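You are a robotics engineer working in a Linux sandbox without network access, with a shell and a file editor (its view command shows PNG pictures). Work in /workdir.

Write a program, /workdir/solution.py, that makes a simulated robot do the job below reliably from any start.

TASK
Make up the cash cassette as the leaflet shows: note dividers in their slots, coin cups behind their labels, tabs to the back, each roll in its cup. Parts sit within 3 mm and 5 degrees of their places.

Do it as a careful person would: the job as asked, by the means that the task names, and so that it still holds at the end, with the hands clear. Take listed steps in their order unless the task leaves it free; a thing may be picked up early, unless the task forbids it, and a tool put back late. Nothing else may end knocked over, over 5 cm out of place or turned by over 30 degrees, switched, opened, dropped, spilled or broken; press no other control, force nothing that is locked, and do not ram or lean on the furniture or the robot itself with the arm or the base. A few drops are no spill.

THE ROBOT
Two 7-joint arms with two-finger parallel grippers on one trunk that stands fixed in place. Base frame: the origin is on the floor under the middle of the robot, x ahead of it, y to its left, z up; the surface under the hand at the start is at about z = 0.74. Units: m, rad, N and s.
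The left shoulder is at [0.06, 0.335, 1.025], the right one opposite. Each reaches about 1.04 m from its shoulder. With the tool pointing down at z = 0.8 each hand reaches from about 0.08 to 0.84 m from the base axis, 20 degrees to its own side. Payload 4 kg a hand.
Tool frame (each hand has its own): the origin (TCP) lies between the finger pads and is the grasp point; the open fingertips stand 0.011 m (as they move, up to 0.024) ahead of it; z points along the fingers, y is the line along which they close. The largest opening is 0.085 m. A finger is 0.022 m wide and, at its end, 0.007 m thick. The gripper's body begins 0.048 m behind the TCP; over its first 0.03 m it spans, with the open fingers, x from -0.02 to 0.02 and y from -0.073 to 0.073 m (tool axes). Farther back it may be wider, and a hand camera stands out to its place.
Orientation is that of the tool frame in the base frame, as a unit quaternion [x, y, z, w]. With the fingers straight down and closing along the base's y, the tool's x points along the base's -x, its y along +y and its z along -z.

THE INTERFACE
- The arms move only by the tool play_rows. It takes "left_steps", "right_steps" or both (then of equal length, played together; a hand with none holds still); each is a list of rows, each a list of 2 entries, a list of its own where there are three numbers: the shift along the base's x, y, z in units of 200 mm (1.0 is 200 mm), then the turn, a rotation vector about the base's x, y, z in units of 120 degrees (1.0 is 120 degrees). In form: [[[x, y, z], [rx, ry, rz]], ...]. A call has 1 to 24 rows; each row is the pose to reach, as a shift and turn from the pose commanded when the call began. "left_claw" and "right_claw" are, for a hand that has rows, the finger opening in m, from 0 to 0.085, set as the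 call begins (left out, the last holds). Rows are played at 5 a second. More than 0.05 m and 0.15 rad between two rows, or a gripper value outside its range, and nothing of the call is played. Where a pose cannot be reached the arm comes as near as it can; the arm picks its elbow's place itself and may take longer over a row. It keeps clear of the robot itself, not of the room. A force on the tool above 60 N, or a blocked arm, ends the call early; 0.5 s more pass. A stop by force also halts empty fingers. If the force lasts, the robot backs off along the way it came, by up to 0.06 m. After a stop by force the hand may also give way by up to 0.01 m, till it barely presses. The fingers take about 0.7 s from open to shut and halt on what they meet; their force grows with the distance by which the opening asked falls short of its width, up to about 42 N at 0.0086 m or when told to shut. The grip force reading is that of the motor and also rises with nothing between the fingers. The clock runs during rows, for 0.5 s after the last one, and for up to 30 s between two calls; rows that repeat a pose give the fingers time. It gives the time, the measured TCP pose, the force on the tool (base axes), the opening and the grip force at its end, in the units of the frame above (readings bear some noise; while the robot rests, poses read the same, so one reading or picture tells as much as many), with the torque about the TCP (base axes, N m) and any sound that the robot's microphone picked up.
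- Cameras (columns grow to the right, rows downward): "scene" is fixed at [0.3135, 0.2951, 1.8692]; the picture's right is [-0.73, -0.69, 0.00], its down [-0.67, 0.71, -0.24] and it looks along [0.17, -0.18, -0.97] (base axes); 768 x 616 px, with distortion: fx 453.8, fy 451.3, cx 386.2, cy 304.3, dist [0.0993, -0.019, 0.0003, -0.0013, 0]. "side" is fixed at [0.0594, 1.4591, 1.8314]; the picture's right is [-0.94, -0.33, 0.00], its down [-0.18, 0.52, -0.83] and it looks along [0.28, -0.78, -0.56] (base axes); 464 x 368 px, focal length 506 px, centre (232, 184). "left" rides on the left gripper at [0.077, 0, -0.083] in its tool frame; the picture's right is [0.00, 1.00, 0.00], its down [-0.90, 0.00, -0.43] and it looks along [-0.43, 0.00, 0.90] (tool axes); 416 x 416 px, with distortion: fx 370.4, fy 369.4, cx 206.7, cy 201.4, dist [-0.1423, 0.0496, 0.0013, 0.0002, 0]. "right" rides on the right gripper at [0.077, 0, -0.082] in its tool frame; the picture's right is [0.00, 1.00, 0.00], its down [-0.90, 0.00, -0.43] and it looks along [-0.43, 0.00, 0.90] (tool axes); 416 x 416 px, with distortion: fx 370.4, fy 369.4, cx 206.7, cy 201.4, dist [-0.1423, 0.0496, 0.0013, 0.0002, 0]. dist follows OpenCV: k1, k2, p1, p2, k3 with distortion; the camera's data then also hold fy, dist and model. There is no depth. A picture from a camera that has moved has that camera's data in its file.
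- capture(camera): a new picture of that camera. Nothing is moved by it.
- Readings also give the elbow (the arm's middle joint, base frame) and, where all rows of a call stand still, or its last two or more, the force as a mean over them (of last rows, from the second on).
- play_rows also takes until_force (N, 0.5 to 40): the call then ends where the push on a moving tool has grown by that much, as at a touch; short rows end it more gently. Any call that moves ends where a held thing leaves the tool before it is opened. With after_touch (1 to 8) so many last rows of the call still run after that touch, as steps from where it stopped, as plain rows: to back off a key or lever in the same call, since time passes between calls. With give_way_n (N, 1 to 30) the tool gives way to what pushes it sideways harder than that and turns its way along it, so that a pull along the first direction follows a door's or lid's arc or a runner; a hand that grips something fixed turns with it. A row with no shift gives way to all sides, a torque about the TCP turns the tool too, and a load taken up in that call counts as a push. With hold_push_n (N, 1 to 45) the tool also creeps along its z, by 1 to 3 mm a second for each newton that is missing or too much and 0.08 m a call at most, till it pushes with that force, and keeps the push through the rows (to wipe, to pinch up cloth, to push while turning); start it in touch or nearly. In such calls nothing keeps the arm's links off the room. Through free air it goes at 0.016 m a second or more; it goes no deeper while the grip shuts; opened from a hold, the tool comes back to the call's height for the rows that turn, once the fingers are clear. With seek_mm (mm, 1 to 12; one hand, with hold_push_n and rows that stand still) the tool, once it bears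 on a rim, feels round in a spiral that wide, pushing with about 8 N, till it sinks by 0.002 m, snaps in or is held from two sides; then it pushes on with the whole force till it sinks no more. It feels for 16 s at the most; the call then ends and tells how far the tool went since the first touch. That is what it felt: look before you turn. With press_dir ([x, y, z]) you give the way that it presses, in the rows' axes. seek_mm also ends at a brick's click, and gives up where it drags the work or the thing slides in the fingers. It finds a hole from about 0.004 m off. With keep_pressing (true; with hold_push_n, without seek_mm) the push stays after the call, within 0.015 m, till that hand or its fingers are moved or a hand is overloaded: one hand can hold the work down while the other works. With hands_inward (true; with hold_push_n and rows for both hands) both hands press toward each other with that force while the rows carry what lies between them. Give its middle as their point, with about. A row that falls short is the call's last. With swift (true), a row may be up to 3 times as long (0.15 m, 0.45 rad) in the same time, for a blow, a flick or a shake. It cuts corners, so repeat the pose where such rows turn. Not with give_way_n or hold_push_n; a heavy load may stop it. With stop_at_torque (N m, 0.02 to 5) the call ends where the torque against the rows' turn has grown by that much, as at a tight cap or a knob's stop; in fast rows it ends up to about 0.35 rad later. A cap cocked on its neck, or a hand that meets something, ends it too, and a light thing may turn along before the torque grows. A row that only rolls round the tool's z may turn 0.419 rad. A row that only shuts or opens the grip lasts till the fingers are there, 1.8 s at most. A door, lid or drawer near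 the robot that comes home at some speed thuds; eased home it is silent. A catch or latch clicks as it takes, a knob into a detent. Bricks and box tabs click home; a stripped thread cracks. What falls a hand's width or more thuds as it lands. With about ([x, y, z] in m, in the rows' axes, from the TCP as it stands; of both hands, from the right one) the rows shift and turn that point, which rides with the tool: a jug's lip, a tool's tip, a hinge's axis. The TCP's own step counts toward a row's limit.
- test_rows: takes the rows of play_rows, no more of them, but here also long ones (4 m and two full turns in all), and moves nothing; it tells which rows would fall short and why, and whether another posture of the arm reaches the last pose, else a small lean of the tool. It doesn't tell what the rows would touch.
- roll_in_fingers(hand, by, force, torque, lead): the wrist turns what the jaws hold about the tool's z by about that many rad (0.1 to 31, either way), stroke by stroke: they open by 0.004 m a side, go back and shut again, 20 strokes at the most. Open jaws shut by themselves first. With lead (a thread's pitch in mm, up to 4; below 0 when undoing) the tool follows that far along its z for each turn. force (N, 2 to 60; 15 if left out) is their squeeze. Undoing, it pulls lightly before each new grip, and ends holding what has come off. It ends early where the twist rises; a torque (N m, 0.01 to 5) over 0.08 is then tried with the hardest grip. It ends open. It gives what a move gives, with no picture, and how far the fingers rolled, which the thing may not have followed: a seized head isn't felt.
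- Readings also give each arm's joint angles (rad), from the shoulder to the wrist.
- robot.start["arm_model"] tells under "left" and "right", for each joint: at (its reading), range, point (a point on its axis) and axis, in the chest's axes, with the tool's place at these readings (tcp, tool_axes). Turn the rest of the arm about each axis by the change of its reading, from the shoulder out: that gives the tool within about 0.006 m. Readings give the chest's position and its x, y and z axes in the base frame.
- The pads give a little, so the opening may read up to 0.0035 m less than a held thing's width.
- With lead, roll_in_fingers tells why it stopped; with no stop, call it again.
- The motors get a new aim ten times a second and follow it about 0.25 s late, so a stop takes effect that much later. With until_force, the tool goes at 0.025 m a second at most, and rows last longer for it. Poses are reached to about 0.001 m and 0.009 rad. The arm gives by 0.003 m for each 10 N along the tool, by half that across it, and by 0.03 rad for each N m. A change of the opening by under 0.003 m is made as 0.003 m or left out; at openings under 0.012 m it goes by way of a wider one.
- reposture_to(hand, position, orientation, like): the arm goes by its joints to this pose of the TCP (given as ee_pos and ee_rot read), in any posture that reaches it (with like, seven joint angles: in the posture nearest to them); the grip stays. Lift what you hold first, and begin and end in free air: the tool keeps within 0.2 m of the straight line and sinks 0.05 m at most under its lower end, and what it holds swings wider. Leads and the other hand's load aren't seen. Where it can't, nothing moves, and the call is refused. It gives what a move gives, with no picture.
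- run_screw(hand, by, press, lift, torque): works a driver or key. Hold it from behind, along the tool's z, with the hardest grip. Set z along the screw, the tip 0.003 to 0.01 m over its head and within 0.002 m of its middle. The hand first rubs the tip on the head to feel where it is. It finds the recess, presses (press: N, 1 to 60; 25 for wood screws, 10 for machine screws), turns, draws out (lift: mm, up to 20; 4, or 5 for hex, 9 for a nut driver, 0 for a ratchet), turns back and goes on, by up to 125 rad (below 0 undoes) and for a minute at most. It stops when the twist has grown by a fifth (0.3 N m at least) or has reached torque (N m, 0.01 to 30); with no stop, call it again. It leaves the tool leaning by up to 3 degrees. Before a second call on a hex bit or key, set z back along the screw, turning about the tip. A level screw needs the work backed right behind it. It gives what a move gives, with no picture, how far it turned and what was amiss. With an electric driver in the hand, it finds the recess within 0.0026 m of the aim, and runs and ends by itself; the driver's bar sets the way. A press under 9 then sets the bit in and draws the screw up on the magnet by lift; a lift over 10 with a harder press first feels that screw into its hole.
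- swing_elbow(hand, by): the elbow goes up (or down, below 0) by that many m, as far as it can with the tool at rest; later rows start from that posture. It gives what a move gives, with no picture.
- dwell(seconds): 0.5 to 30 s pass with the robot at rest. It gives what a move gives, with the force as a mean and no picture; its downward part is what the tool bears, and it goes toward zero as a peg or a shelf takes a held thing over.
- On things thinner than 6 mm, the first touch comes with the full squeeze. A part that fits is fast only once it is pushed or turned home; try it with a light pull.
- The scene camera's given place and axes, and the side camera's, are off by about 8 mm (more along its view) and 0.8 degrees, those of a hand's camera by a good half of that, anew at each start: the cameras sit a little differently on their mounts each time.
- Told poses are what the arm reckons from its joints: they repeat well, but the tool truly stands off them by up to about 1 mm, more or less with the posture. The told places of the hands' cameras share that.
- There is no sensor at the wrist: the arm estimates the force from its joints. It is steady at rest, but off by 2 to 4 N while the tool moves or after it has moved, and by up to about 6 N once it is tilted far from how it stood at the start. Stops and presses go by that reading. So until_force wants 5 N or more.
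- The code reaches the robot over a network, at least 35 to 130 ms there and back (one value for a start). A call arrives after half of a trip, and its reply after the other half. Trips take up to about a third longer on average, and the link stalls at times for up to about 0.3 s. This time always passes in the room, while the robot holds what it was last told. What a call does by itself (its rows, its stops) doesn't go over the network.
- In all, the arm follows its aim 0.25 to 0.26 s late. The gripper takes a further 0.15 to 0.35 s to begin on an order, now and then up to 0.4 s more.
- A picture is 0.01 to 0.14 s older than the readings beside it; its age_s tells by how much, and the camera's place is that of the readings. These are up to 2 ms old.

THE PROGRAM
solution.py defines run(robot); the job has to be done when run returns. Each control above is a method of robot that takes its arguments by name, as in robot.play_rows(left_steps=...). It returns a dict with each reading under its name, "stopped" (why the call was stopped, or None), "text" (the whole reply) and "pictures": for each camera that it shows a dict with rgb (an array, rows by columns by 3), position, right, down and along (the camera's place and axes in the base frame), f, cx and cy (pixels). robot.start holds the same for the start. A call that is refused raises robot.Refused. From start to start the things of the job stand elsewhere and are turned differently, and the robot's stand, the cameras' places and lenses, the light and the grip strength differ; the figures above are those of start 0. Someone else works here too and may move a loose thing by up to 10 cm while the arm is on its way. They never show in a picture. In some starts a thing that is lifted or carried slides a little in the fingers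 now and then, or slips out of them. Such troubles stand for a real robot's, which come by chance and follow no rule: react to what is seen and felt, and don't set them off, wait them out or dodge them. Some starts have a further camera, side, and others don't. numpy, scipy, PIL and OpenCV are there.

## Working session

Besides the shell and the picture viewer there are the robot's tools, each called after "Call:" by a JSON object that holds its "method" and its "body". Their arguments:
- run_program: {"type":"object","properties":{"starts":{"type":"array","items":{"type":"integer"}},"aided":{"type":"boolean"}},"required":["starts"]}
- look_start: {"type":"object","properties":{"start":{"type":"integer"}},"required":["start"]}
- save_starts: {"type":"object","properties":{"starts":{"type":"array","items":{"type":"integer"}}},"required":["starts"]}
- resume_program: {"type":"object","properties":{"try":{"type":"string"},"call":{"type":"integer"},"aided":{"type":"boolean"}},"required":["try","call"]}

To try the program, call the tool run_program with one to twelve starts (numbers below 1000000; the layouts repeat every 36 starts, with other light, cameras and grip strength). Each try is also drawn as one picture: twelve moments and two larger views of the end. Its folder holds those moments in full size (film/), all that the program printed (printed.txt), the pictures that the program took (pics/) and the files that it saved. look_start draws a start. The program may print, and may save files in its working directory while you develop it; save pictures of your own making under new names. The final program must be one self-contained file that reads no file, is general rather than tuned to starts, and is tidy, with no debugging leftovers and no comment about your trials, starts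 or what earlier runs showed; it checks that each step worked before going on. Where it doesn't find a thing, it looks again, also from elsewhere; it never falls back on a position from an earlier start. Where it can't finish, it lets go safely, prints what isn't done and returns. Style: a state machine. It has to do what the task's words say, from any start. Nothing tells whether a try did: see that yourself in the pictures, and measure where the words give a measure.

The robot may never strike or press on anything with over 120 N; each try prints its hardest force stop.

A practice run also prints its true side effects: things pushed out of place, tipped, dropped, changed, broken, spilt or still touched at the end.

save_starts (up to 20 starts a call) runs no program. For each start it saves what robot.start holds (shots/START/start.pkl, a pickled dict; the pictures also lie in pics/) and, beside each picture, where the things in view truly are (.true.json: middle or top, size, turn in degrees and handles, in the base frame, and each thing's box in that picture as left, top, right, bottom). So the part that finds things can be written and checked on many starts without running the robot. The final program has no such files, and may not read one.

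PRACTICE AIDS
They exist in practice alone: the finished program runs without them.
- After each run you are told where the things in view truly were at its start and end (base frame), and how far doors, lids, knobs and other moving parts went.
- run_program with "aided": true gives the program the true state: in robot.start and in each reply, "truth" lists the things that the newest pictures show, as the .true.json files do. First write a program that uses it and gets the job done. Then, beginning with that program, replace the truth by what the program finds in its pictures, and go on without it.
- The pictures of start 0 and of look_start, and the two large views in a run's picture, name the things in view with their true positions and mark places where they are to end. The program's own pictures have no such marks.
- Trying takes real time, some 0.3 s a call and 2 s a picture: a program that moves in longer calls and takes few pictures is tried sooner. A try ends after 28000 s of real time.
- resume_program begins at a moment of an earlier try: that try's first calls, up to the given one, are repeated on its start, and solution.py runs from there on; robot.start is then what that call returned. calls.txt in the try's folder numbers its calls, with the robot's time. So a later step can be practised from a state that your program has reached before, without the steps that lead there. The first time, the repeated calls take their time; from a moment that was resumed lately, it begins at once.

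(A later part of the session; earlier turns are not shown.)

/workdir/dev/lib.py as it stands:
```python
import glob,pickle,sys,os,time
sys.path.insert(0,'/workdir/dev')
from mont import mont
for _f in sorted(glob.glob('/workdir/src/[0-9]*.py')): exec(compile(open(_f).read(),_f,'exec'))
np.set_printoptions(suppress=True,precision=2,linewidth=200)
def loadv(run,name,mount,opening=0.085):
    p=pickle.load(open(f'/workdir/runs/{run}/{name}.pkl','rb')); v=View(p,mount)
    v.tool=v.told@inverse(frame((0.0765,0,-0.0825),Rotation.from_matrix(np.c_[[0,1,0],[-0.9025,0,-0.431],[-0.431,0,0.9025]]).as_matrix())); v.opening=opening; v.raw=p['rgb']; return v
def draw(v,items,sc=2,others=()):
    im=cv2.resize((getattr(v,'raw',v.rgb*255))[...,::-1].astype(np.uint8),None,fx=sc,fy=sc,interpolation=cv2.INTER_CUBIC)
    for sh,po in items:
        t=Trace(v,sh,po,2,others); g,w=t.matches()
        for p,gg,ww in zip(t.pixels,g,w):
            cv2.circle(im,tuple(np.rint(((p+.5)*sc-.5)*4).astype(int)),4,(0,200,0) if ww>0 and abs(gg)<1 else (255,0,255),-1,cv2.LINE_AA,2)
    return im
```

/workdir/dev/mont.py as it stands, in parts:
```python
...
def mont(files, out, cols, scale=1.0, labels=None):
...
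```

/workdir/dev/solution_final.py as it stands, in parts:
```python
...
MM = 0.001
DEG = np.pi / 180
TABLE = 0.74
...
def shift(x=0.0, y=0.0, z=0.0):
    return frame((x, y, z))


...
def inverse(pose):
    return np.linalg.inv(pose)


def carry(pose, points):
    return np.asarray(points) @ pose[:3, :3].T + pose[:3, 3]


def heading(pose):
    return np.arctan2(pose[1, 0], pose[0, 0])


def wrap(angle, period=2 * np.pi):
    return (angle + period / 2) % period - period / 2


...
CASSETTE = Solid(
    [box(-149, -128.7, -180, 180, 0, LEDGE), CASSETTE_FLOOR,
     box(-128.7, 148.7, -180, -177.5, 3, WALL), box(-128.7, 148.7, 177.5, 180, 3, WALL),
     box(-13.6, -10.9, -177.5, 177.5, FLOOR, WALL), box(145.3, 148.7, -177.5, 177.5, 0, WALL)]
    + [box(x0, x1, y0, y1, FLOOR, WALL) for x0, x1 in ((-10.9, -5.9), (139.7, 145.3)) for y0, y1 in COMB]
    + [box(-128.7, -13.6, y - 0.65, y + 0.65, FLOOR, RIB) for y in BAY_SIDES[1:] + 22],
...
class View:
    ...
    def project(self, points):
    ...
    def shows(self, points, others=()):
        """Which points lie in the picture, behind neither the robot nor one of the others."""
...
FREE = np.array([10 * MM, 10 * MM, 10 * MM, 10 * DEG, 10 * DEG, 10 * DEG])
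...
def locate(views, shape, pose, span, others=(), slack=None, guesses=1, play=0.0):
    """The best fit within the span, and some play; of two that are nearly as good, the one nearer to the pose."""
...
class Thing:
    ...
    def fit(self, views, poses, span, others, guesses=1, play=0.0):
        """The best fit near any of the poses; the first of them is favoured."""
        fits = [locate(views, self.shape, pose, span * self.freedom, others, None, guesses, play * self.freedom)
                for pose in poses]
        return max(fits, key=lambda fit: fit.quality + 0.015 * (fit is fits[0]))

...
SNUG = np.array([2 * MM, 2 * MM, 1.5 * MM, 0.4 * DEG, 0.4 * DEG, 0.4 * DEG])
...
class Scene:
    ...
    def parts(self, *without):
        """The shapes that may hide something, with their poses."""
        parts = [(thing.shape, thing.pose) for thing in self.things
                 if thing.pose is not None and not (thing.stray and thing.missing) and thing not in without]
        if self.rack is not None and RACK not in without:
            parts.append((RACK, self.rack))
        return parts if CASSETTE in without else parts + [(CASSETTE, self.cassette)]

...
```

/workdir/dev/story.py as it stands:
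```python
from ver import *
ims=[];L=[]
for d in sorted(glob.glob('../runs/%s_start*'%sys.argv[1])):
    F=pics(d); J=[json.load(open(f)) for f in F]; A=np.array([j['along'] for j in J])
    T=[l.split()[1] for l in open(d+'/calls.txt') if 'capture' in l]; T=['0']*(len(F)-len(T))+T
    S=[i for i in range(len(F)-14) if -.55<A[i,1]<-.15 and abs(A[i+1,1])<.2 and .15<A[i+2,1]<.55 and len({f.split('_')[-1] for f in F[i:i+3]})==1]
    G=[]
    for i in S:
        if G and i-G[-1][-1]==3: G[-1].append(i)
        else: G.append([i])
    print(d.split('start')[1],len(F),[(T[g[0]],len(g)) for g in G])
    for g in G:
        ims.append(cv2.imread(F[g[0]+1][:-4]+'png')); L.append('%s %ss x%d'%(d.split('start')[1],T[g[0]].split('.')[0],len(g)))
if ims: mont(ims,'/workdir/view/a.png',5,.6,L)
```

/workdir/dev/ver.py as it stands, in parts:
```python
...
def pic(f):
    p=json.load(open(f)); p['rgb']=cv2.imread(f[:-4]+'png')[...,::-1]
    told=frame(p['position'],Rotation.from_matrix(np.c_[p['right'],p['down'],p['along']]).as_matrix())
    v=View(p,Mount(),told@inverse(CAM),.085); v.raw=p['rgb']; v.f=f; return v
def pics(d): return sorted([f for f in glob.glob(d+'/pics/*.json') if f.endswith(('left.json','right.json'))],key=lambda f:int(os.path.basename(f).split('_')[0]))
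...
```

View /workdir/view/a.png

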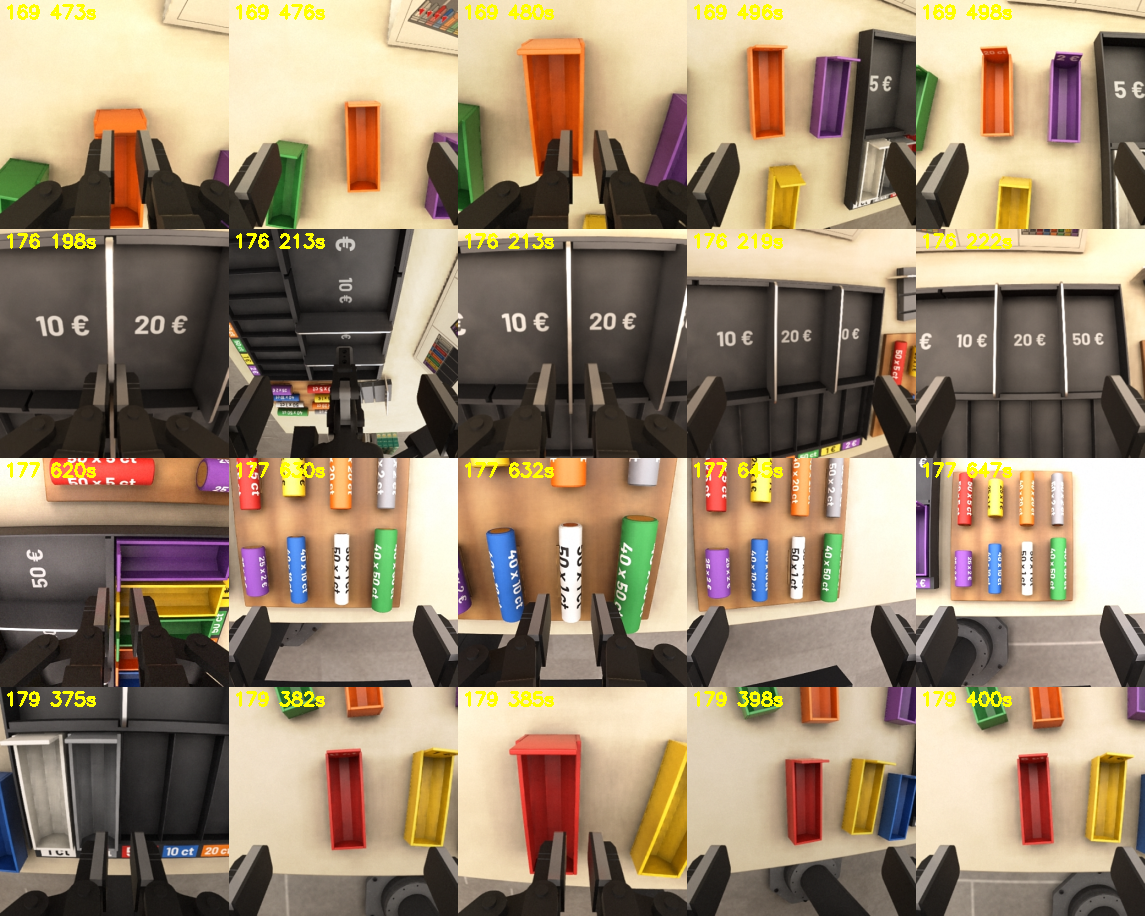

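Call:
{"method": "run_program", "body": {"starts": [180,181,182,183,184,185,186,187,188,189,190,191], "aided": false}}

```text
start 180: the program ran to its end; ended at 1105 s after 524 calls; force stops 0; side effects: none; picture: runs/046_start180/film.png
truly, at the start (base frame, m): note divider middle [0.723, -0.31, 0.769], turned -127.0 degrees; note divider middle [0.748, -0.33, 0.769], turned -127.0 degrees; note divider middle [0.774, -0.349, 0.769], turned -127.0 degrees; one cent cup middle [0.645, 0.302, 0.767], turned -88.0 degrees; two cent cup middle [0.464, 0.457, 0.767], turned -68.0 degrees; five cent cup middle [0.499, 0.364, 0.767], turned -90.0 degrees; ten cent cup middle [0.46, 0.239, 0.767], turned -95.0 degrees; twenty cent cup middle [0.721, 0.374, 0.767], turned -87.0 degrees; fifty cent cup middle [0.633, 0.485, 0.767], turned -95.0 degrees; one euro cup middle [0.485, 0.302, 0.767], turned -89.0 degrees; two euro cup middle [0.65, 0.231, 0.767], turned -97.0 degrees; one cent roll middle [0.461, -0.36, 0.758], turned -97.0 degrees; two cent roll middle [0.566, -0.422, 0.76], turned -97.0 degrees; five cent roll middle [0.585, -0.274, 0.761], turned -97.0 degrees; ten cent roll middle [0.467, -0.309, 0.76], turned -97.0 degrees; twenty cent roll middle [0.572, -0.373, 0.761], turned -97.0 degrees
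truly, at the end (base frame, m): note divider middle [0.646, -0.088, 0.771], turned 180.0 degrees; note divider middle [0.646, 0.0, 0.771], turned 180.0 degrees; note divider middle [0.646, 0.088, 0.771], turned -180.0 degrees; one cent cup middle [0.508, 0.154, 0.774], turned -90.0 degrees; two cent cup middle [0.508, 0.11, 0.774], turned -90.0 degrees; five cent cup middle [0.508, 0.066, 0.774], turned -90.0 degrees; ten cent cup middle [0.508, 0.022, 0.774], turned -90.0 degrees; twenty cent cup middle [0.508, -0.022, 0.774], turned -90.0 degrees; fifty cent cup middle [0.508, -0.066, 0.774], turned -90.0 degrees; one euro cup middle [0.509, -0.11, 0.774], turned -90.0 degrees; two euro cup middle [0.509, -0.153, 0.774], turned -90.0 degrees; one cent roll middle [0.508, 0.154, 0.759], turned -90.0 degrees; two cent roll middle [0.507, 0.109, 0.761], turned -90.0 degrees; five cent roll middle [0.508, 0.066, 0.762], turned -91.0 degrees; ten cent roll middle [0.508, 0.021, 0.761], turned -89.0 degrees; twenty cent roll middle [0.507, -0.022, 0.762], turned -89.0 degrees
The cassette is made up.

start 181: the program ran to its end; ended at 1174 s after 543 calls; force stops 0; side effects: none; picture: runs/046_start181/film.png
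truly, at the start (base frame, m): note divider middle [0.853, -0.315, 0.769], turned -82.0 degrees; note divider middle [0.885, -0.31, 0.769], turned -82.0 degrees; note divider middle [0.917, -0.306, 0.769], turned -82.0 degrees; one cent cup middle [0.738, 0.31, 0.767], turned -88.0 degrees; two cent cup middle [0.599, 0.491, 0.767], turned -80.0 degrees; five cent cup middle [0.598, 0.407, 0.767], turned -79.0 degrees; ten cent cup middle [0.559, 0.219, 0.767], turned -92.0 degrees; twenty cent cup middle [0.841, 0.371, 0.767], turned -86.0 degrees; fifty cent cup middle [0.748, 0.446, 0.767], turned -74.0 degrees; one euro cup middle [0.567, 0.295, 0.767], turned -84.0 degrees; two euro cup middle [0.758, 0.226, 0.767], turned -93.0 degrees; one cent roll middle [0.575, -0.345, 0.758], turned -87.0 degrees; two cent roll middle [0.689, -0.387, 0.76], turned -87.0 degrees; five cent roll middle [0.681, -0.238, 0.761], turned -87.0 degrees; ten cent roll middle [0.572, -0.294, 0.76], turned -87.0 degrees; twenty cent roll middle [0.687, -0.338, 0.761], turned -87.0 degrees
truly, at the end (base frame, m): note divider middle [0.746, -0.087, 0.771], turned 0.0 degrees; note divider middle [0.746, 0.001, 0.771], turned 0.0 degrees; note divider middle [0.746, 0.089, 0.771], turned 0.0 degrees; one cent cup middle [0.608, 0.154, 0.774], turned -90.0 degrees; two cent cup middle [0.608, 0.11, 0.774], turned -90.0 degrees; five cent cup middle [0.608, 0.066, 0.774], turned -90.0 degrees; ten cent cup middle [0.607, 0.022, 0.774], turned -90.0 degrees; twenty cent cup middle [0.608, -0.022, 0.774], turned -90.0 degrees; fifty cent cup middle [0.609, -0.066, 0.774], turned -90.0 degrees; one euro cup middle [0.608, -0.11, 0.774], turned -90.0 degrees; two euro cup middle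 [0.608, -0.153, 0.774], turned -90.0 degrees; one cent roll middle [0.607, 0.155, 0.759], turned -90.0 degrees; two cent roll middle [0.609, 0.11, 0.761], turned -89.0 degrees; five cent roll middle [0.608, 0.066, 0.762], turned -89.0 degrees; ten cent roll middle [0.608, 0.024, 0.761], turned -90.0 degrees; twenty cent roll middle [0.608, -0.021, 0.762], turned -89.0 degrees
The cassette is made up.

start 182: the program ran to its end; ended at 1046 s after 500 calls; force stops 0; side effects: none; picture: runs/046_start182/film.png
truly, at the start (base frame, m): note divider middle [0.651, -0.406, 0.769], turned -98.0 degrees; note divider middle [0.683, -0.41, 0.769], turned -98.0 degrees; note divider middle [0.715, -0.414, 0.769], turned -98.0 degrees; one cent cup middle [0.602, 0.246, 0.767], turned -92.0 degrees; two cent cup middle [0.437, 0.403, 0.767], turned -76.0 degrees; five cent cup middle [0.409, 0.325, 0.767], turned 92.0 degrees; ten cent cup middle [0.452, 0.175, 0.767], turned -91.0 degrees; twenty cent cup middle [0.58, 0.321, 0.767], turned -79.0 degrees; fifty cent cup middle [0.642, 0.429, 0.767], turned -89.0 degrees; one euro cup middle [0.422, 0.235, 0.767], turned -85.0 degrees; two euro cup middle [0.591, 0.174, 0.767], turned -89.0 degrees; one cent roll middle [0.426, -0.394, 0.758], turned -87.0 degrees; two cent roll middle [0.541, -0.435, 0.76], turned -87.0 degrees; five cent roll middle [0.532, -0.286, 0.761], turned -87.0 degrees; ten cent roll middle [0.423, -0.342, 0.76], turned -87.0 degrees; twenty cent roll middle [0.538, -0.386, 0.761], turned -87.0 degrees
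truly, at the end (base frame, m): note divider middle [0.597, -0.137, 0.771], turned -180.0 degrees; note divider middle [0.597, -0.049, 0.771], turned -180.0 degrees; note divider middle [0.596, 0.038, 0.771], turned -180.0 degrees; one cent cup middle [0.458, 0.104, 0.774], turned -90.0 degrees; two cent cup middle [0.458, 0.06, 0.774], turned -90.0 degrees; five cent cup middle [0.457, 0.016, 0.774], turned -90.0 degrees; ten cent cup middle [0.458, -0.028, 0.774], turned -90.0 degrees; twenty cent cup middle [0.458, -0.072, 0.774], turned -90.0 degrees; fifty cent cup middle [0.458, -0.116, 0.774], turned -90.0 degrees; one euro cup middle [0.458, -0.16, 0.774], turned -90.0 degrees; two euro cup middle [0.458, -0.204, 0.774], turned -90.0 degrees; one cent roll middle [0.458, 0.104, 0.759], turned -90.0 degrees; two cent roll middle [0.458, 0.06, 0.761], turned -90.0 degrees; five cent roll middle [0.457, 0.016, 0.762], turned -88.0 degrees; ten cent roll middle [0.458, -0.029, 0.761], turned -90.0 degrees; twenty cent roll middle [0.459, -0.072, 0.762], turned -92.0 degrees
The cassette is made up.

start 183: the program ran to its end; ended at 1067 s after 505 calls; force stops 0; side effects: none; picture: runs/046_start183/film.png
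truly, at the start (base frame, m): note divider middle [0.745, -0.33, 0.769], turned -104.0 degrees; note divider middle [0.776, -0.338, 0.769], turned -104.0 degrees; note divider middle [0.807, -0.346, 0.769], turned -104.0 degrees; one cent cup middle [0.686, 0.249, 0.767], turned -87.0 degrees; two cent cup middle [0.543, 0.429, 0.767], turned -116.0 degrees; five cent cup middle [0.505, 0.338, 0.767], turned -86.0 degrees; ten cent cup middle [0.544, 0.189, 0.767], turned -89.0 degrees; twenty cent cup middle [0.686, 0.325, 0.767], turned -84.0 degrees; fifty cent cup middle [0.695, 0.398, 0.767], turned -103.0 degrees; one euro cup middle [0.512, 0.256, 0.767], turned -80.0 degrees; two euro cup middle [0.677, 0.182, 0.767], turned -85.0 degrees; one cent roll middle [0.52, -0.419, 0.758], turned -97.0 degrees; two cent roll middle [0.626, -0.48, 0.76], turned -97.0 degrees; five cent roll middle [0.643, -0.331, 0.761], turned -97.0 degrees; ten cent roll middle [0.526, -0.368, 0.76], turned -97.0 degrees; twenty cent roll middle [0.632, -0.431, 0.761], turned -97.0 degrees
truly, at the end (base frame, m): note divider middle [0.696, -0.138, 0.771], turned -180.0 degrees; note divider middle [0.697, -0.05, 0.771], turned -180.0 degrees; note divider middle [0.696, 0.038, 0.771], turned 180.0 degrees; one cent cup middle [0.558, 0.104, 0.774], turned -90.0 degrees; two cent cup middle [0.558, 0.06, 0.774], turned -90.0 degrees; five cent cup middle [0.557, 0.016, 0.774], turned -90.0 degrees; ten cent cup middle [0.558, -0.028, 0.774], turned -90.0 degrees; twenty cent cup middle [0.558, -0.072, 0.774], turned -90.0 degrees; fifty cent cup middle [0.558, -0.116, 0.774], turned -90.0 degrees; one euro cup middle [0.557, -0.16, 0.774], turned -90.0 degrees; two euro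 cup middle [0.558, -0.204, 0.774], turned -90.0 degrees; one cent roll middle [0.558, 0.104, 0.759], turned -90.0 degrees; two cent roll middle [0.558, 0.062, 0.761], turned -90.0 degrees; five cent roll middle [0.556, 0.017, 0.762], turned -89.0 degrees; ten cent roll middle [0.559, -0.028, 0.761], turned -90.0 degrees; twenty cent roll middle [0.557, -0.072, 0.762], turned -90.0 degrees
The cassette is made up.

start 184: the program ran to its end; ended at 1213 s after 586 calls; force stops 0; side effects: none; picture: runs/046_start184/film.png
truly, at the start (base frame, m): note divider middle [0.725, -0.199, 0.769], turned -76.0 degrees; note divider middle [0.756, -0.191, 0.769], turned -76.0 degrees; note divider middle [0.787, -0.183, 0.769], turned -76.0 degrees; one cent cup middle [0.617, 0.399, 0.767], turned -89.0 degrees; two cent cup middle [0.498, 0.569, 0.767], turned -88.0 degrees; five cent cup middle [0.475, 0.478, 0.767], turned -70.0 degrees; ten cent cup middle [0.461, 0.331, 0.767], turned -86.0 degrees; twenty cent cup middle [0.719, 0.468, 0.767], turned -76.0 degrees; fifty cent cup middle [0.687, 0.548, 0.767], turned -84.0 degrees; one euro cup middle [0.477, 0.395, 0.767], turned -85.0 degrees; two euro cup middle [0.655, 0.326, 0.767], turned -88.0 degrees; one cent roll middle [0.477, -0.238, 0.758], turned -89.0 degrees; two cent roll middle [0.59, -0.284, 0.76], turned -89.0 degrees; five cent roll middle [0.587, -0.135, 0.761], turned -89.0 degrees; ten cent roll middle [0.476, -0.187, 0.76], turned -89.0 degrees; twenty cent roll middle [0.589, -0.235, 0.761], turned -89.0 degrees
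truly, at the end (base frame, m): note divider middle [0.646, 0.012, 0.771], turned -180.0 degrees; note divider middle [0.646, 0.1, 0.771], turned 0.0 degrees; note divider middle [0.646, 0.189, 0.771], turned 0.0 degrees; one cent cup middle [0.508, 0.254, 0.774], turned -90.0 degrees; two cent cup middle [0.508, 0.21, 0.774], turned -90.0 degrees; five cent cup middle [0.508, 0.167, 0.774], turned -90.0 degrees; ten cent cup middle [0.508, 0.122, 0.774], turned -90.0 degrees; twenty cent cup middle [0.507, 0.078, 0.774], turned -90.0 degrees; fifty cent cup middle [0.508, 0.034, 0.774], turned -90.0 degrees; one euro cup middle [0.508, -0.01, 0.774], turned -90.0 degrees; two euro cup middle [0.508, -0.054, 0.774], turned -90.0 degrees; one cent roll middle [0.507, 0.255, 0.759], turned -90.0 degrees; two cent roll middle [0.508, 0.21, 0.761], turned -89.0 degrees; five cent roll middle [0.508, 0.166, 0.762], turned -90.0 degrees; ten cent roll middle [0.507, 0.123, 0.761], turned -89.0 degrees; twenty cent roll middle [0.508, 0.078, 0.762], turned -90.0 degrees
The cassette is made up.

start 185: the program ran to its end; ended at 1079 s after 507 calls; force stops 0; side effects: none; picture: runs/046_start185/film.png
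truly, at the start (base frame, m): note divider middle [0.665, -0.324, 0.769], turned -77.0 degrees; note divider middle [0.696, -0.317, 0.769], turned -77.0 degrees; note divider middle [0.727, -0.309, 0.769], turned -77.0 degrees; one cent cup middle [0.62, 0.308, 0.767], turned -90.0 degrees; two cent cup middle [0.411, 0.487, 0.767], turned -54.0 degrees; five cent cup middle [0.425, 0.379, 0.767], turned -91.0 degrees; ten cent cup middle [0.43, 0.232, 0.767], turned -99.0 degrees; twenty cent cup middle [0.589, 0.373, 0.767], turned -92.0 degrees; fifty cent cup middle [0.687, 0.443, 0.767], turned -89.0 degrees; one euro cup middle [0.431, 0.315, 0.767], turned -87.0 degrees; two euro cup middle [0.638, 0.224, 0.767], turned -88.0 degrees; one cent roll middle [0.419, -0.355, 0.758], turned -85.0 degrees; two cent roll middle [0.535, -0.393, 0.76], turned -85.0 degrees; five cent roll middle [0.522, -0.245, 0.761], turned -85.0 degrees; ten cent roll middle [0.415, -0.303, 0.76], turned -85.0 degrees; twenty cent roll middle [0.531, -0.344, 0.761], turned -85.0 degrees
truly, at the end (base frame, m): note divider middle [0.596, -0.088, 0.771], turned -180.0 degrees; note divider middle [0.596, 0.0, 0.771], turned -180.0 degrees; note divider middle [0.596, 0.088, 0.771], turned 180.0 degrees; one cent cup middle [0.458, 0.154, 0.774], turned -90.0 degrees; two cent cup middle [0.458, 0.11, 0.774], turned -90.0 degrees; five cent cup middle [0.458, 0.066, 0.774], turned -90.0 degrees; ten cent cup middle [0.458, 0.022, 0.774], turned -90.0 degrees; twenty cent cup middle [0.458, -0.022, 0.774], turned -90.0 degrees; fifty cent cup middle [0.457, -0.066, 0.774], turned -90.0 degrees; one euro cup middle [0.458, -0.11, 0.774], turned -90.0 degrees; two euro cup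 middle [0.458, -0.154, 0.774], turned -90.0 degrees; one cent roll middle [0.459, 0.154, 0.759], turned -90.0 degrees; two cent roll middle [0.458, 0.111, 0.761], turned -90.0 degrees; five cent roll middle [0.458, 0.067, 0.762], turned -90.0 degrees; ten cent roll middle [0.459, 0.02, 0.761], turned -89.0 degrees; twenty cent roll middle [0.458, -0.023, 0.762], turned -89.0 degrees
The cassette is made up.

start 186: the program ran to its end; ended at 1072 s after 497 calls; force stops 0; side effects: none; picture: runs/046_start186/film.png
truly, at the start (base frame, m): note divider middle [0.689, -0.262, 0.769], turned -75.0 degrees; note divider middle [0.72, -0.253, 0.769], turned -75.0 degrees; note divider middle [0.751, -0.245, 0.769], turned -75.0 degrees; one cent cup middle [0.657, 0.345, 0.767], turned -91.0 degrees; two cent cup middle [0.458, 0.526, 0.767], turned -90.0 degrees; five cent cup middle [0.491, 0.441, 0.767], turned -90.0 degrees; ten cent cup middle [0.469, 0.271, 0.767], turned -93.0 degrees; twenty cent cup middle [0.675, 0.41, 0.767], turned -85.0 degrees; fifty cent cup middle [0.713, 0.471, 0.767], turned -88.0 degrees; one euro cup middle [0.472, 0.343, 0.767], turned -88.0 degrees; two euro cup middle [0.615, 0.282, 0.767], turned -94.0 degrees; one cent roll middle [0.465, -0.287, 0.758], turned -91.0 degrees; two cent roll middle [0.577, -0.337, 0.76], turned -91.0 degrees; five cent roll middle [0.578, -0.187, 0.761], turned -91.0 degrees; ten cent roll middle [0.466, -0.236, 0.76], turned -91.0 degrees; twenty cent roll middle [0.577, -0.287, 0.761], turned -91.0 degrees
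truly, at the end (base frame, m): note divider middle [0.646, -0.037, 0.771], turned -180.0 degrees; note divider middle [0.647, 0.051, 0.771], turned -180.0 degrees; note divider middle [0.646, 0.139, 0.771], turned 0.0 degrees; one cent cup middle [0.507, 0.204, 0.774], turned -90.0 degrees; two cent cup middle [0.508, 0.16, 0.774], turned -90.0 degrees; five cent cup middle [0.509, 0.116, 0.774], turned -90.0 degrees; ten cent cup middle [0.507, 0.073, 0.774], turned -90.0 degrees; twenty cent cup middle [0.508, 0.028, 0.774], turned -90.0 degrees; fifty cent cup middle [0.508, -0.016, 0.774], turned -90.0 degrees; one euro cup middle [0.508, -0.06, 0.774], turned -90.0 degrees; two euro cup middle [0.508, -0.104, 0.774], turned -90.0 degrees; one cent roll middle [0.508, 0.203, 0.759], turned -89.0 degrees; two cent roll middle [0.508, 0.161, 0.761], turned -89.0 degrees; five cent roll middle [0.508, 0.116, 0.762], turned -90.0 degrees; ten cent roll middle [0.51, 0.072, 0.761], turned -91.0 degrees; twenty cent roll middle [0.509, 0.028, 0.762], turned -90.0 degrees
The cassette is made up.

start 187: the program ran to its end; ended at 1191 s after 563 calls; force stops 0; side effects: none; picture: runs/046_start187/film.png
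truly, at the start (base frame, m): note divider middle [0.76, -0.316, 0.769], turned -114.0 degrees; note divider middle [0.789, -0.329, 0.769], turned -114.0 degrees; note divider middle [0.818, -0.342, 0.769], turned -114.0 degrees; one cent cup middle [0.63, 0.302, 0.767], turned -87.0 degrees; two cent cup middle [0.466, 0.463, 0.767], turned -93.0 degrees; five cent cup middle [0.458, 0.377, 0.767], turned -72.0 degrees; ten cent cup middle [0.486, 0.226, 0.767], turned -98.0 degrees; twenty cent cup middle [0.672, 0.372, 0.767], turned -77.0 degrees; fifty cent cup middle [0.657, 0.477, 0.767], turned -108.0 degrees; one euro cup middle [0.489, 0.299, 0.767], turned -96.0 degrees; two euro cup middle [0.685, 0.235, 0.767], turned -91.0 degrees; one cent roll middle [0.463, -0.349, 0.758], turned -88.0 degrees; two cent roll middle [0.576, -0.394, 0.76], turned -88.0 degrees; five cent roll middle [0.572, -0.245, 0.761], turned -88.0 degrees; ten cent roll middle [0.462, -0.297, 0.76], turned -88.0 degrees; twenty cent roll middle [0.575, -0.345, 0.761], turned -88.0 degrees
truly, at the end (base frame, m): note divider middle [0.647, -0.088, 0.771], turned -180.0 degrees; note divider middle [0.647, 0.0, 0.771], turned -180.0 degrees; note divider middle [0.646, 0.088, 0.771], turned -180.0 degrees; one cent cup middle [0.507, 0.154, 0.774], turned -90.0 degrees; two cent cup middle [0.508, 0.11, 0.774], turned -90.0 degrees; five cent cup middle [0.508, 0.066, 0.774], turned -90.0 degrees; ten cent cup middle [0.508, 0.022, 0.774], turned -90.0 degrees; twenty cent cup middle [0.507, -0.022, 0.774], turned -90.0 degrees; fifty cent cup middle [0.509, -0.066, 0.774], turned -90.0 degrees; one euro cup middle [0.509, -0.11, 0.774], turned -90.0 degrees; two euro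 cup middle [0.508, -0.154, 0.774], turned -90.0 degrees; one cent roll middle [0.508, 0.156, 0.759], turned -90.0 degrees; two cent roll middle [0.507, 0.11, 0.761], turned -90.0 degrees; five cent roll middle [0.509, 0.065, 0.762], turned -89.0 degrees; ten cent roll middle [0.508, 0.022, 0.761], turned -89.0 degrees; twenty cent roll middle [0.507, -0.022, 0.762], turned -89.0 degrees
The cassette is made up.

start 188: the program ran to its end; ended at 1032 s after 489 calls; force stops 0; side effects: none; picture: runs/046_start188/film.png
truly, at the start (base frame, m): note divider middle [0.663, -0.287, 0.769], turned -103.0 degrees; note divider middle [0.694, -0.294, 0.769], turned -103.0 degrees; note divider middle [0.725, -0.301, 0.769], turned -103.0 degrees; one cent cup middle [0.574, 0.357, 0.767], turned -82.0 degrees; two cent cup middle [0.435, 0.523, 0.767], turned -83.0 degrees; five cent cup middle [0.423, 0.432, 0.767], turned -94.0 degrees; ten cent cup middle [0.419, 0.284, 0.767], turned -91.0 degrees; twenty cent cup middle [0.575, 0.426, 0.767], turned -87.0 degrees; fifty cent cup middle [0.641, 0.514, 0.767], turned -76.0 degrees; one euro cup middle [0.41, 0.362, 0.767], turned -98.0 degrees; two euro cup middle [0.601, 0.283, 0.767], turned -90.0 degrees; one cent roll middle [0.417, -0.293, 0.758], turned -94.0 degrees; two cent roll middle [0.525, -0.35, 0.76], turned -94.0 degrees; five cent roll middle [0.536, -0.201, 0.761], turned -94.0 degrees; ten cent roll middle [0.421, -0.242, 0.76], turned -94.0 degrees; twenty cent roll middle [0.529, -0.301, 0.761], turned -94.0 degrees
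truly, at the end (base frame, m): note divider middle [0.597, -0.037, 0.771], turned -180.0 degrees; note divider middle [0.596, 0.051, 0.771], turned -180.0 degrees; note divider middle [0.596, 0.139, 0.771], turned -180.0 degrees; one cent cup middle [0.457, 0.204, 0.774], turned -90.0 degrees; two cent cup middle [0.458, 0.16, 0.774], turned -90.0 degrees; five cent cup middle [0.458, 0.116, 0.774], turned -90.0 degrees; ten cent cup middle [0.458, 0.072, 0.774], turned -90.0 degrees; twenty cent cup middle [0.458, 0.029, 0.774], turned -90.0 degrees; fifty cent cup middle [0.458, -0.016, 0.774], turned -90.0 degrees; one euro cup middle [0.458, -0.06, 0.774], turned -90.0 degrees; two euro cup middle [0.458, -0.104, 0.774], turned -90.0 degrees; one cent roll middle [0.458, 0.202, 0.759], turned -89.0 degrees; two cent roll middle [0.458, 0.16, 0.761], turned -90.0 degrees; five cent roll middle [0.458, 0.116, 0.762], turned -89.0 degrees; ten cent roll middle [0.457, 0.073, 0.761], turned -89.0 degrees; twenty cent roll middle [0.458, 0.027, 0.762], turned -90.0 degrees
The cassette is made up.

start 189: the program ran to its end; ended at 1117 s after 526 calls; force stops 0; side effects: none; picture: runs/046_start189/film.png
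truly, at the start (base frame, m): note divider middle [0.782, -0.26, 0.769], turned -85.0 degrees; note divider middle [0.814, -0.257, 0.769], turned -85.0 degrees; note divider middle [0.846, -0.254, 0.769], turned -85.0 degrees; one cent cup middle [0.761, 0.397, 0.767], turned -95.0 degrees; two cent cup middle [0.579, 0.551, 0.767], turned -99.0 degrees; five cent cup middle [0.584, 0.473, 0.767], turned -81.0 degrees; ten cent cup middle [0.574, 0.342, 0.767], turned -92.0 degrees; twenty cent cup middle [0.758, 0.471, 0.767], turned -88.0 degrees; fifty cent cup middle [0.774, 0.557, 0.767], turned -58.0 degrees; one euro cup middle [0.586, 0.403, 0.767], turned -87.0 degrees; two euro cup middle [0.767, 0.329, 0.767], turned -93.0 degrees; one cent roll middle [0.564, -0.233, 0.758], turned -96.0 degrees; two cent roll middle [0.671, -0.292, 0.76], turned -96.0 degrees; five cent roll middle [0.685, -0.143, 0.761], turned -96.0 degrees; ten cent roll middle [0.569, -0.182, 0.76], turned -96.0 degrees; twenty cent roll middle [0.676, -0.243, 0.761], turned -96.0 degrees
truly, at the end (base frame, m): note divider middle [0.746, 0.012, 0.771], turned -180.0 degrees; note divider middle [0.747, 0.1, 0.771], turned -180.0 degrees; note divider middle [0.747, 0.188, 0.771], turned -180.0 degrees; one cent cup middle [0.608, 0.254, 0.774], turned -90.0 degrees; two cent cup middle [0.608, 0.21, 0.774], turned -90.0 degrees; five cent cup middle [0.608, 0.166, 0.774], turned -90.0 degrees; ten cent cup middle [0.609, 0.122, 0.774], turned -90.0 degrees; twenty cent cup middle [0.608, 0.078, 0.774], turned -90.0 degrees; fifty cent cup middle [0.608, 0.034, 0.774], turned -89.0 degrees; one euro cup middle [0.609, -0.01, 0.774], turned -90.0 degrees; two euro cup middle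 [0.608, -0.054, 0.774], turned -90.0 degrees; one cent roll middle [0.606, 0.254, 0.759], turned 90.0 degrees; two cent roll middle [0.608, 0.209, 0.761], turned -89.0 degrees; five cent roll middle [0.609, 0.166, 0.762], turned -89.0 degrees; ten cent roll middle [0.608, 0.123, 0.761], turned -89.0 degrees; twenty cent roll middle [0.608, 0.078, 0.762], turned -89.0 degrees
The cassette is made up.

start 190: the program ran to its end; ended at 1037 s after 489 calls; force stops 0; side effects: none; picture: runs/046_start190/film.png
truly, at the start (base frame, m): note divider middle [0.71, -0.271, 0.769], turned -97.0 degrees; note divider middle [0.742, -0.274, 0.769], turned -97.0 degrees; note divider middle [0.774, -0.278, 0.769], turned -97.0 degrees; one cent cup middle [0.631, 0.349, 0.767], turned -96.0 degrees; two cent cup middle [0.463, 0.537, 0.767], turned -74.0 degrees; five cent cup middle [0.501, 0.453, 0.767], turned -98.0 degrees; ten cent cup middle [0.488, 0.28, 0.767], turned -99.0 degrees; twenty cent cup middle [0.681, 0.428, 0.767], turned 90.0 degrees; fifty cent cup middle [0.659, 0.509, 0.767], turned -99.0 degrees; one euro cup middle [0.48, 0.382, 0.767], turned -96.0 degrees; two euro cup middle [0.682, 0.28, 0.767], turned -86.0 degrees; one cent roll middle [0.48, -0.294, 0.758], turned -91.0 degrees; two cent roll middle [0.591, -0.343, 0.76], turned -91.0 degrees; five cent roll middle [0.593, -0.194, 0.761], turned -91.0 degrees; ten cent roll middle [0.481, -0.242, 0.76], turned -91.0 degrees; twenty cent roll middle [0.592, -0.294, 0.761], turned -91.0 degrees
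truly, at the end (base frame, m): note divider middle [0.647, -0.038, 0.771], turned -180.0 degrees; note divider middle [0.647, 0.05, 0.771], turned -180.0 degrees; note divider middle [0.646, 0.138, 0.771], turned -180.0 degrees; one cent cup middle [0.508, 0.204, 0.774], turned -90.0 degrees; two cent cup middle [0.508, 0.16, 0.774], turned -90.0 degrees; five cent cup middle [0.508, 0.117, 0.774], turned -90.0 degrees; ten cent cup middle [0.507, 0.072, 0.774], turned -90.0 degrees; twenty cent cup middle [0.508, 0.028, 0.774], turned -90.0 degrees; fifty cent cup middle [0.508, -0.015, 0.774], turned -90.0 degrees; one euro cup middle [0.508, -0.06, 0.774], turned -90.0 degrees; two euro cup middle [0.508, -0.104, 0.774], turned -90.0 degrees; one cent roll middle [0.509, 0.204, 0.759], turned -90.0 degrees; two cent roll middle [0.508, 0.161, 0.761], turned -89.0 degrees; five cent roll middle [0.508, 0.116, 0.762], turned -90.0 degrees; ten cent roll middle [0.507, 0.074, 0.761], turned -90.0 degrees; twenty cent roll middle [0.508, 0.029, 0.762], turned -91.0 degrees
The cassette is made up.

start 191: the program ran to its end; ended at 1127 s after 519 calls; force stops 0; side effects: none; picture: runs/046_start191/film.png
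truly, at the start (base frame, m): note divider middle [0.729, -0.389, 0.769], turned -88.0 degrees; note divider middle [0.761, -0.388, 0.769], turned -88.0 degrees; note divider middle [0.793, -0.387, 0.769], turned -88.0 degrees; one cent cup middle [0.707, 0.257, 0.767], turned -90.0 degrees; two cent cup middle [0.543, 0.443, 0.767], turned -95.0 degrees; five cent cup middle [0.546, 0.33, 0.767], turned -82.0 degrees; ten cent cup middle [0.515, 0.19, 0.767], turned -93.0 degrees; twenty cent cup middle [0.713, 0.323, 0.767], turned -86.0 degrees; fifty cent cup middle [0.741, 0.413, 0.767], turned -121.0 degrees; one euro cup middle [0.557, 0.264, 0.767], turned -91.0 degrees; two euro cup middle [0.742, 0.188, 0.767], turned -102.0 degrees; one cent roll middle [0.51, -0.4, 0.758], turned -89.0 degrees; two cent roll middle [0.623, -0.445, 0.76], turned -89.0 degrees; five cent roll middle [0.62, -0.296, 0.761], turned -89.0 degrees; ten cent roll middle [0.509, -0.348, 0.76], turned -89.0 degrees; twenty cent roll middle [0.622, -0.396, 0.761], turned -89.0 degrees
truly, at the end (base frame, m): note divider middle [0.697, -0.138, 0.771], turned 180.0 degrees; note divider middle [0.697, -0.05, 0.771], turned 0.0 degrees; note divider middle [0.697, 0.039, 0.771], turned 0.0 degrees; one cent cup middle [0.558, 0.105, 0.774], turned -90.0 degrees; two cent cup middle [0.558, 0.06, 0.774], turned -90.0 degrees; five cent cup middle [0.558, 0.016, 0.774], turned -90.0 degrees; ten cent cup middle [0.558, -0.027, 0.774], turned -90.0 degrees; twenty cent cup middle [0.558, -0.072, 0.774], turned -90.0 degrees; fifty cent cup middle [0.558, -0.115, 0.774], turned -90.0 degrees; one euro cup middle [0.558, -0.159, 0.774], turned -90.0 degrees; two euro cup middle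 [0.558, -0.204, 0.774], turned -90.0 degrees; one cent roll middle [0.558, 0.104, 0.759], turned -90.0 degrees; two cent roll middle [0.558, 0.06, 0.761], turned -90.0 degrees; five cent roll middle [0.557, 0.015, 0.762], turned -90.0 degrees; ten cent roll middle [0.558, -0.028, 0.761], turned -90.0 degrees; twenty cent roll middle [0.559, -0.072, 0.762], turned -89.0 degrees
The cassette is made up.
```

```bash
cd /workdir/dev; export OMP_NUM_THREADS=1; python3 ver.py 046; cp ../view/a.png ../view/b.png
sed -i 's/^    for g in G:$/    for g in G[1:]:/' story.py; python3 story.py 046
```

```text
180 50 ct [0.3 0.3 1. ] -0deg q0.78 | 1 euro [-0.2 -0.2  0.8] 3deg q0.74 | 2 euro [0.1 0.8 0.9] 0deg q0.71
181 50 ct [ 0.3 -0.2  1.1] 0deg q0.70 | 1 euro [ 0.1 -0.4  1. ] -0deg q0.78 | 2 euro [-0.9  1.4  0.1] -0deg q0.80
182 50 ct [1.  0.1 1.2] 2deg q0.71 | 1 euro [-0.   0.   0.6] -2deg q0.75 | 2 euro [-0.6 -0.8  0.7] -1deg q0.72
183 50 ct [ 0.5 -0.2  0.8] -1deg q0.84 | 1 euro [-0.7  0.4  0.1] 1deg q0.77 | 2 euro [ 0.7 -0.2  1. ] -2deg q0.80
184 50 ct [-0.5 -0.4  1.3] 1deg q0.75 | 1 euro [ 0.4 -0.4  0.9] 2deg q0.78 | 2 euro [ 0.3 -1.1  0.9] 0deg q0.80
185 50 ct [ 0.4 -0.   1.4] 1deg q0.73 | 1 euro [ 0.7 -0.7  0.8] 2deg q0.80 | 2 euro [-0.1 -0.6  1. ] 1deg q0.73
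186 50 ct [-0.1  0.5  0.7] -1deg q0.76 | 1 euro [ 0.3 -0.6  0.2] 0deg q0.82 | 2 euro [ 0.  -0.1  0.8] 2deg q0.85
187 50 ct [-0.3  2.  -1.3] 1deg q0.57 | 1 euro [ 1.   1.6 -0.8] -0deg q0.51 | 2 euro [-1.4 -0.7  0.2] -0deg q0.73
188 50 ct [0.8 0.1 0.7] -0deg q0.78 | 1 euro [-1.7  0.8  0. ] -1deg q0.78 | 2 euro [0.2 0.2 0.9] -0deg q0.69
189 50 ct [ 1.3 -0.7  1. ] 1deg q0.84 | 1 euro [-0.7  0.5 -0.5] 0deg q0.85 | 2 euro [-1.1  0.7  0.8] -0deg q0.81
190 50 ct [0.4 0.3 0.6] -0deg q0.71 | 1 euro [ 0.3 -0.7  0.6] 3deg q0.80 | 2 euro [-0.2 -0.6  0.8] -0deg q0.82
191 50 ct [ 0.5 -0.1  0.7] 0deg q0.73 | 1 euro [-0.5 -0.3  0.7] 0deg q0.74 | 2 euro [-0.3 -1.3  0.2] 0deg q0.70
180 198 [('29.2', 1), ('237.2', 1), ('351.0', 2)]
181 207 [('30.5', 1)]
182 192 [('29.2', 1), ('922.2', 3)]
183 194 [('31.6', 1), ('754.1', 1), ('821.2', 1)]
184 229 [('29.5', 1), ('688.4', 1), ('755.6', 4), ('1067.2', 4)]
185 195 [('29.8', 1)]
186 187 [('30.3', 1)]
187 213 [('29.9', 1), ('373.7', 1), ('452.2', 2), ('868.7', 1), ('936.6', 4)]
188 186 [('29.6', 1)]
189 196 [('29.5', 1), ('989.3', 1)]
190 186 [('30.0', 1)]
191 198 [('30.1', 1), ('295.3', 1), ('371.7', 2), ('1020.9', 1)]
```

View /workdir/view/b.png

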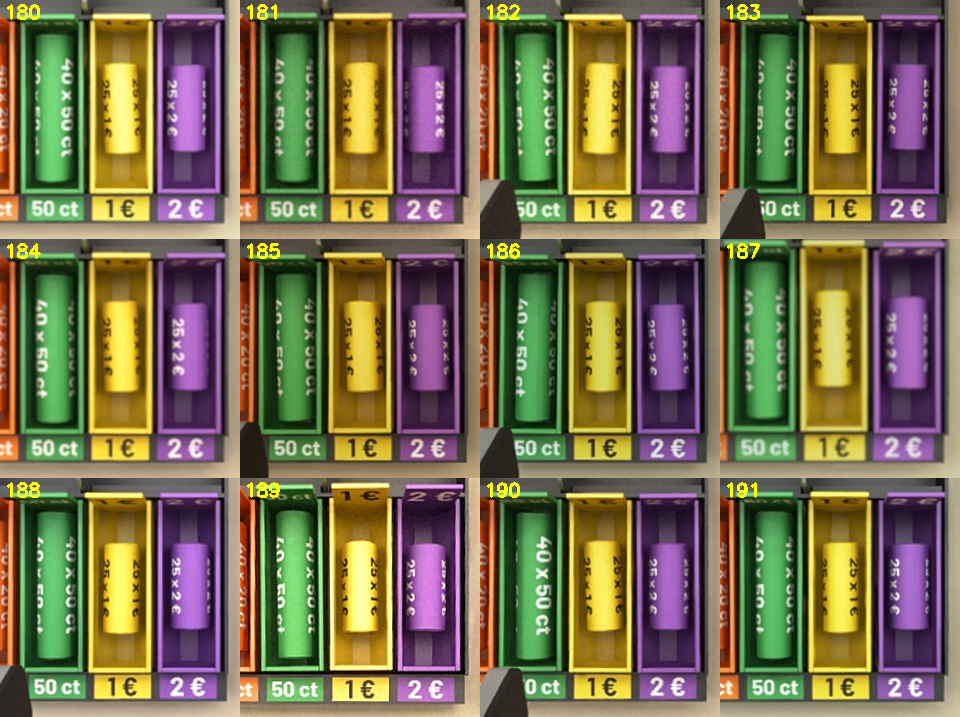

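View /workdir/view/a.png

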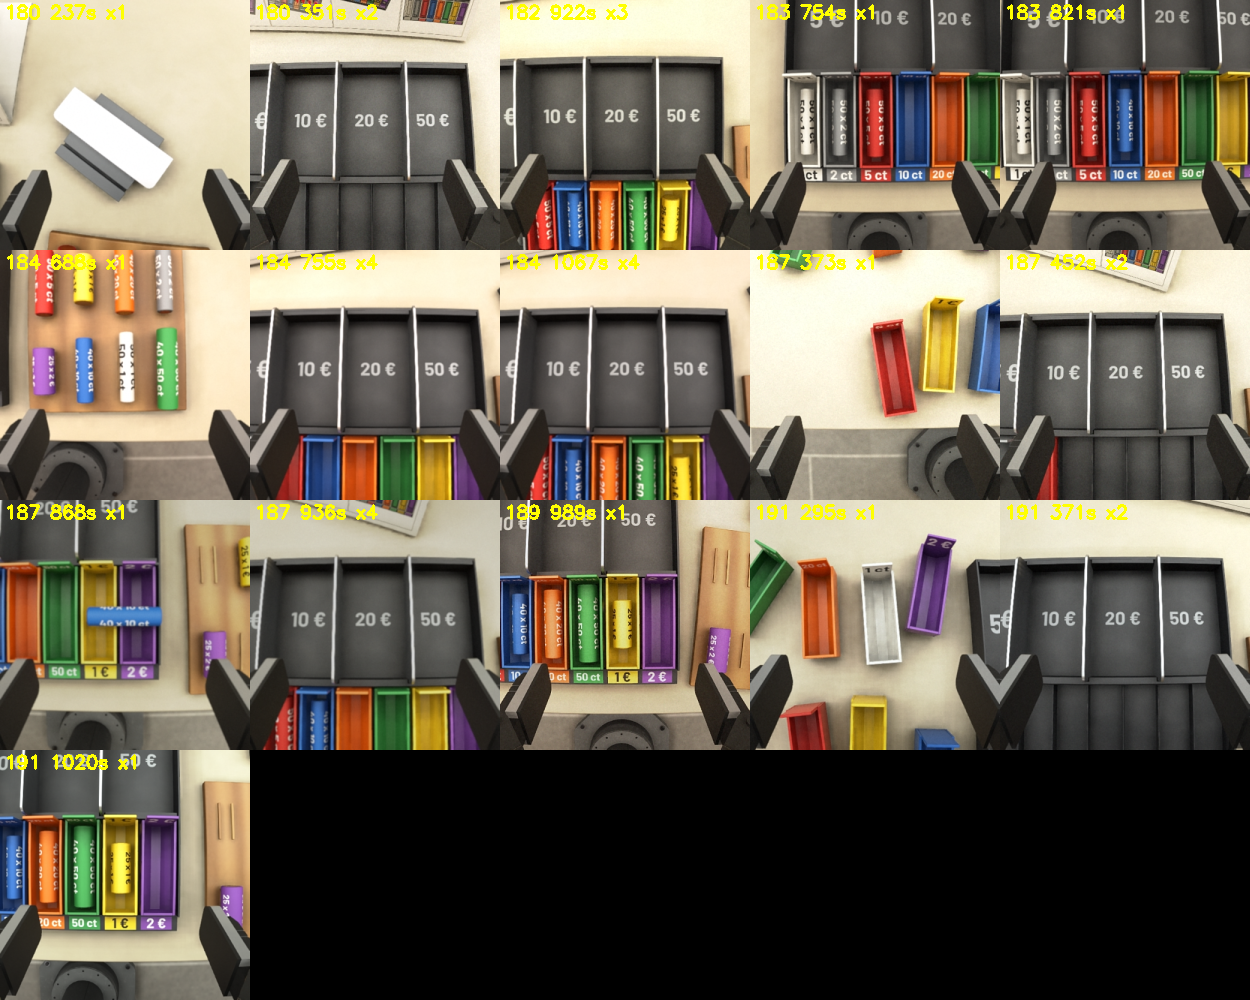

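```bash
cd /workdir/dev; export OMP_NUM_THREADS=1; cat > ver1.py <<'E'
from ver import *
d='../runs/%s_start%s'%(sys.argv[1],sys.argv[2]); cas=shift(float(sys.argv[3]),float(sys.argv[4]),TABLE)
F=pics(d); sc=Scene(cas,range(8))
for t in sc.things: t.pose,t.missing,t.seated=t.seat,False,True
rolls=sc.things[-5:]
V=[pic(f) for f in F[-12:]]
V=[v for v in V if np.mean([v.shows(carry(t.pose,t.shape.core)).mean() for t in rolls[-3:]])>.6]
G=[]
for v in V:
    for span in (.02,.006):
        f=locate([v],CASSETTE,cas,np.array([span,span,span*.6,0,0,.02]),sc.parts(CASSETTE),FREE,4); v.told=cas@inverse(f.pose)@v.told
    q=np.mean([t.fit([v],[t.seat],t.play,sc.parts(t),1,SNUG/2).quality for t in sc.things[7:11]])
    print(os.path.basename(v.f),'cassette %.2f cups %.2f'%(f.quality,q),np.round((f.pose-cas)[:3,3]/MM,1))
    G.append((f.quality+q,v))
G.sort(key=lambda g:-g[0]); V=[v for q,v in G if q>G[0][0]-.2]
print(len(V),'views')
for t in rolls:
    f=t.fit(V,[t.seat],t.play,sc.parts(t),2,SNUG/2)
    print(t.name,np.round((f.pose-t.seat)[:3,3]/MM,1),'%.0f deg q%.2f'%(wrap(heading(f.pose)/DEG,180),f.quality))
c=rolls[-2].seat[:3,3]; g=np.array([[c+(x,y,0) for y in np.arange(.12,-.078,-.0005)] for x in np.arange(.07,-.085,-.0005)])
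mont([cv2.remap(np.ascontiguousarray(v.raw[...,::-1]),v.project(g).astype(np.float32),None,cv2.INTER_CUBIC) for v in V[:3]],'/workdir/view/a.png',3,1,[os.path.basename(v.f) for v in V[:3]])
E
python3 ver1.py 046 187 .579 0
```

```text
592_right.json cassette 0.78 cups 0.96 [ 0.   0.  -0.2]
596_right.json cassette 0.89 cups 0.96 [ 0. -0.  0.]
604_right.json cassette 0.68 cups 0.57 [0.1 3.4 2. ]
610_right.json cassette 0.59 cups 0.53 [-0.6 -4.3 -3.7]
612_right.json cassette 0.74 cups 0.58 [0.3 1.  2.8]
614_right.json cassette 0.66 cups 0.62 [-0.3  0.  -1.6]
2 views
10 ct roll [-0.2  0.8  0.7] 1 deg q0.94
20 ct roll [-2.1  1.3 -0. ] 1 deg q0.98
50 ct roll [0.3 0.1 0.6] 1 deg q0.80
1 euro roll [ 0.2  1.4 -0.6] 1 deg q0.84
2 euro roll [-2.7 -1.5 -0.7] 1 deg q0.78
```

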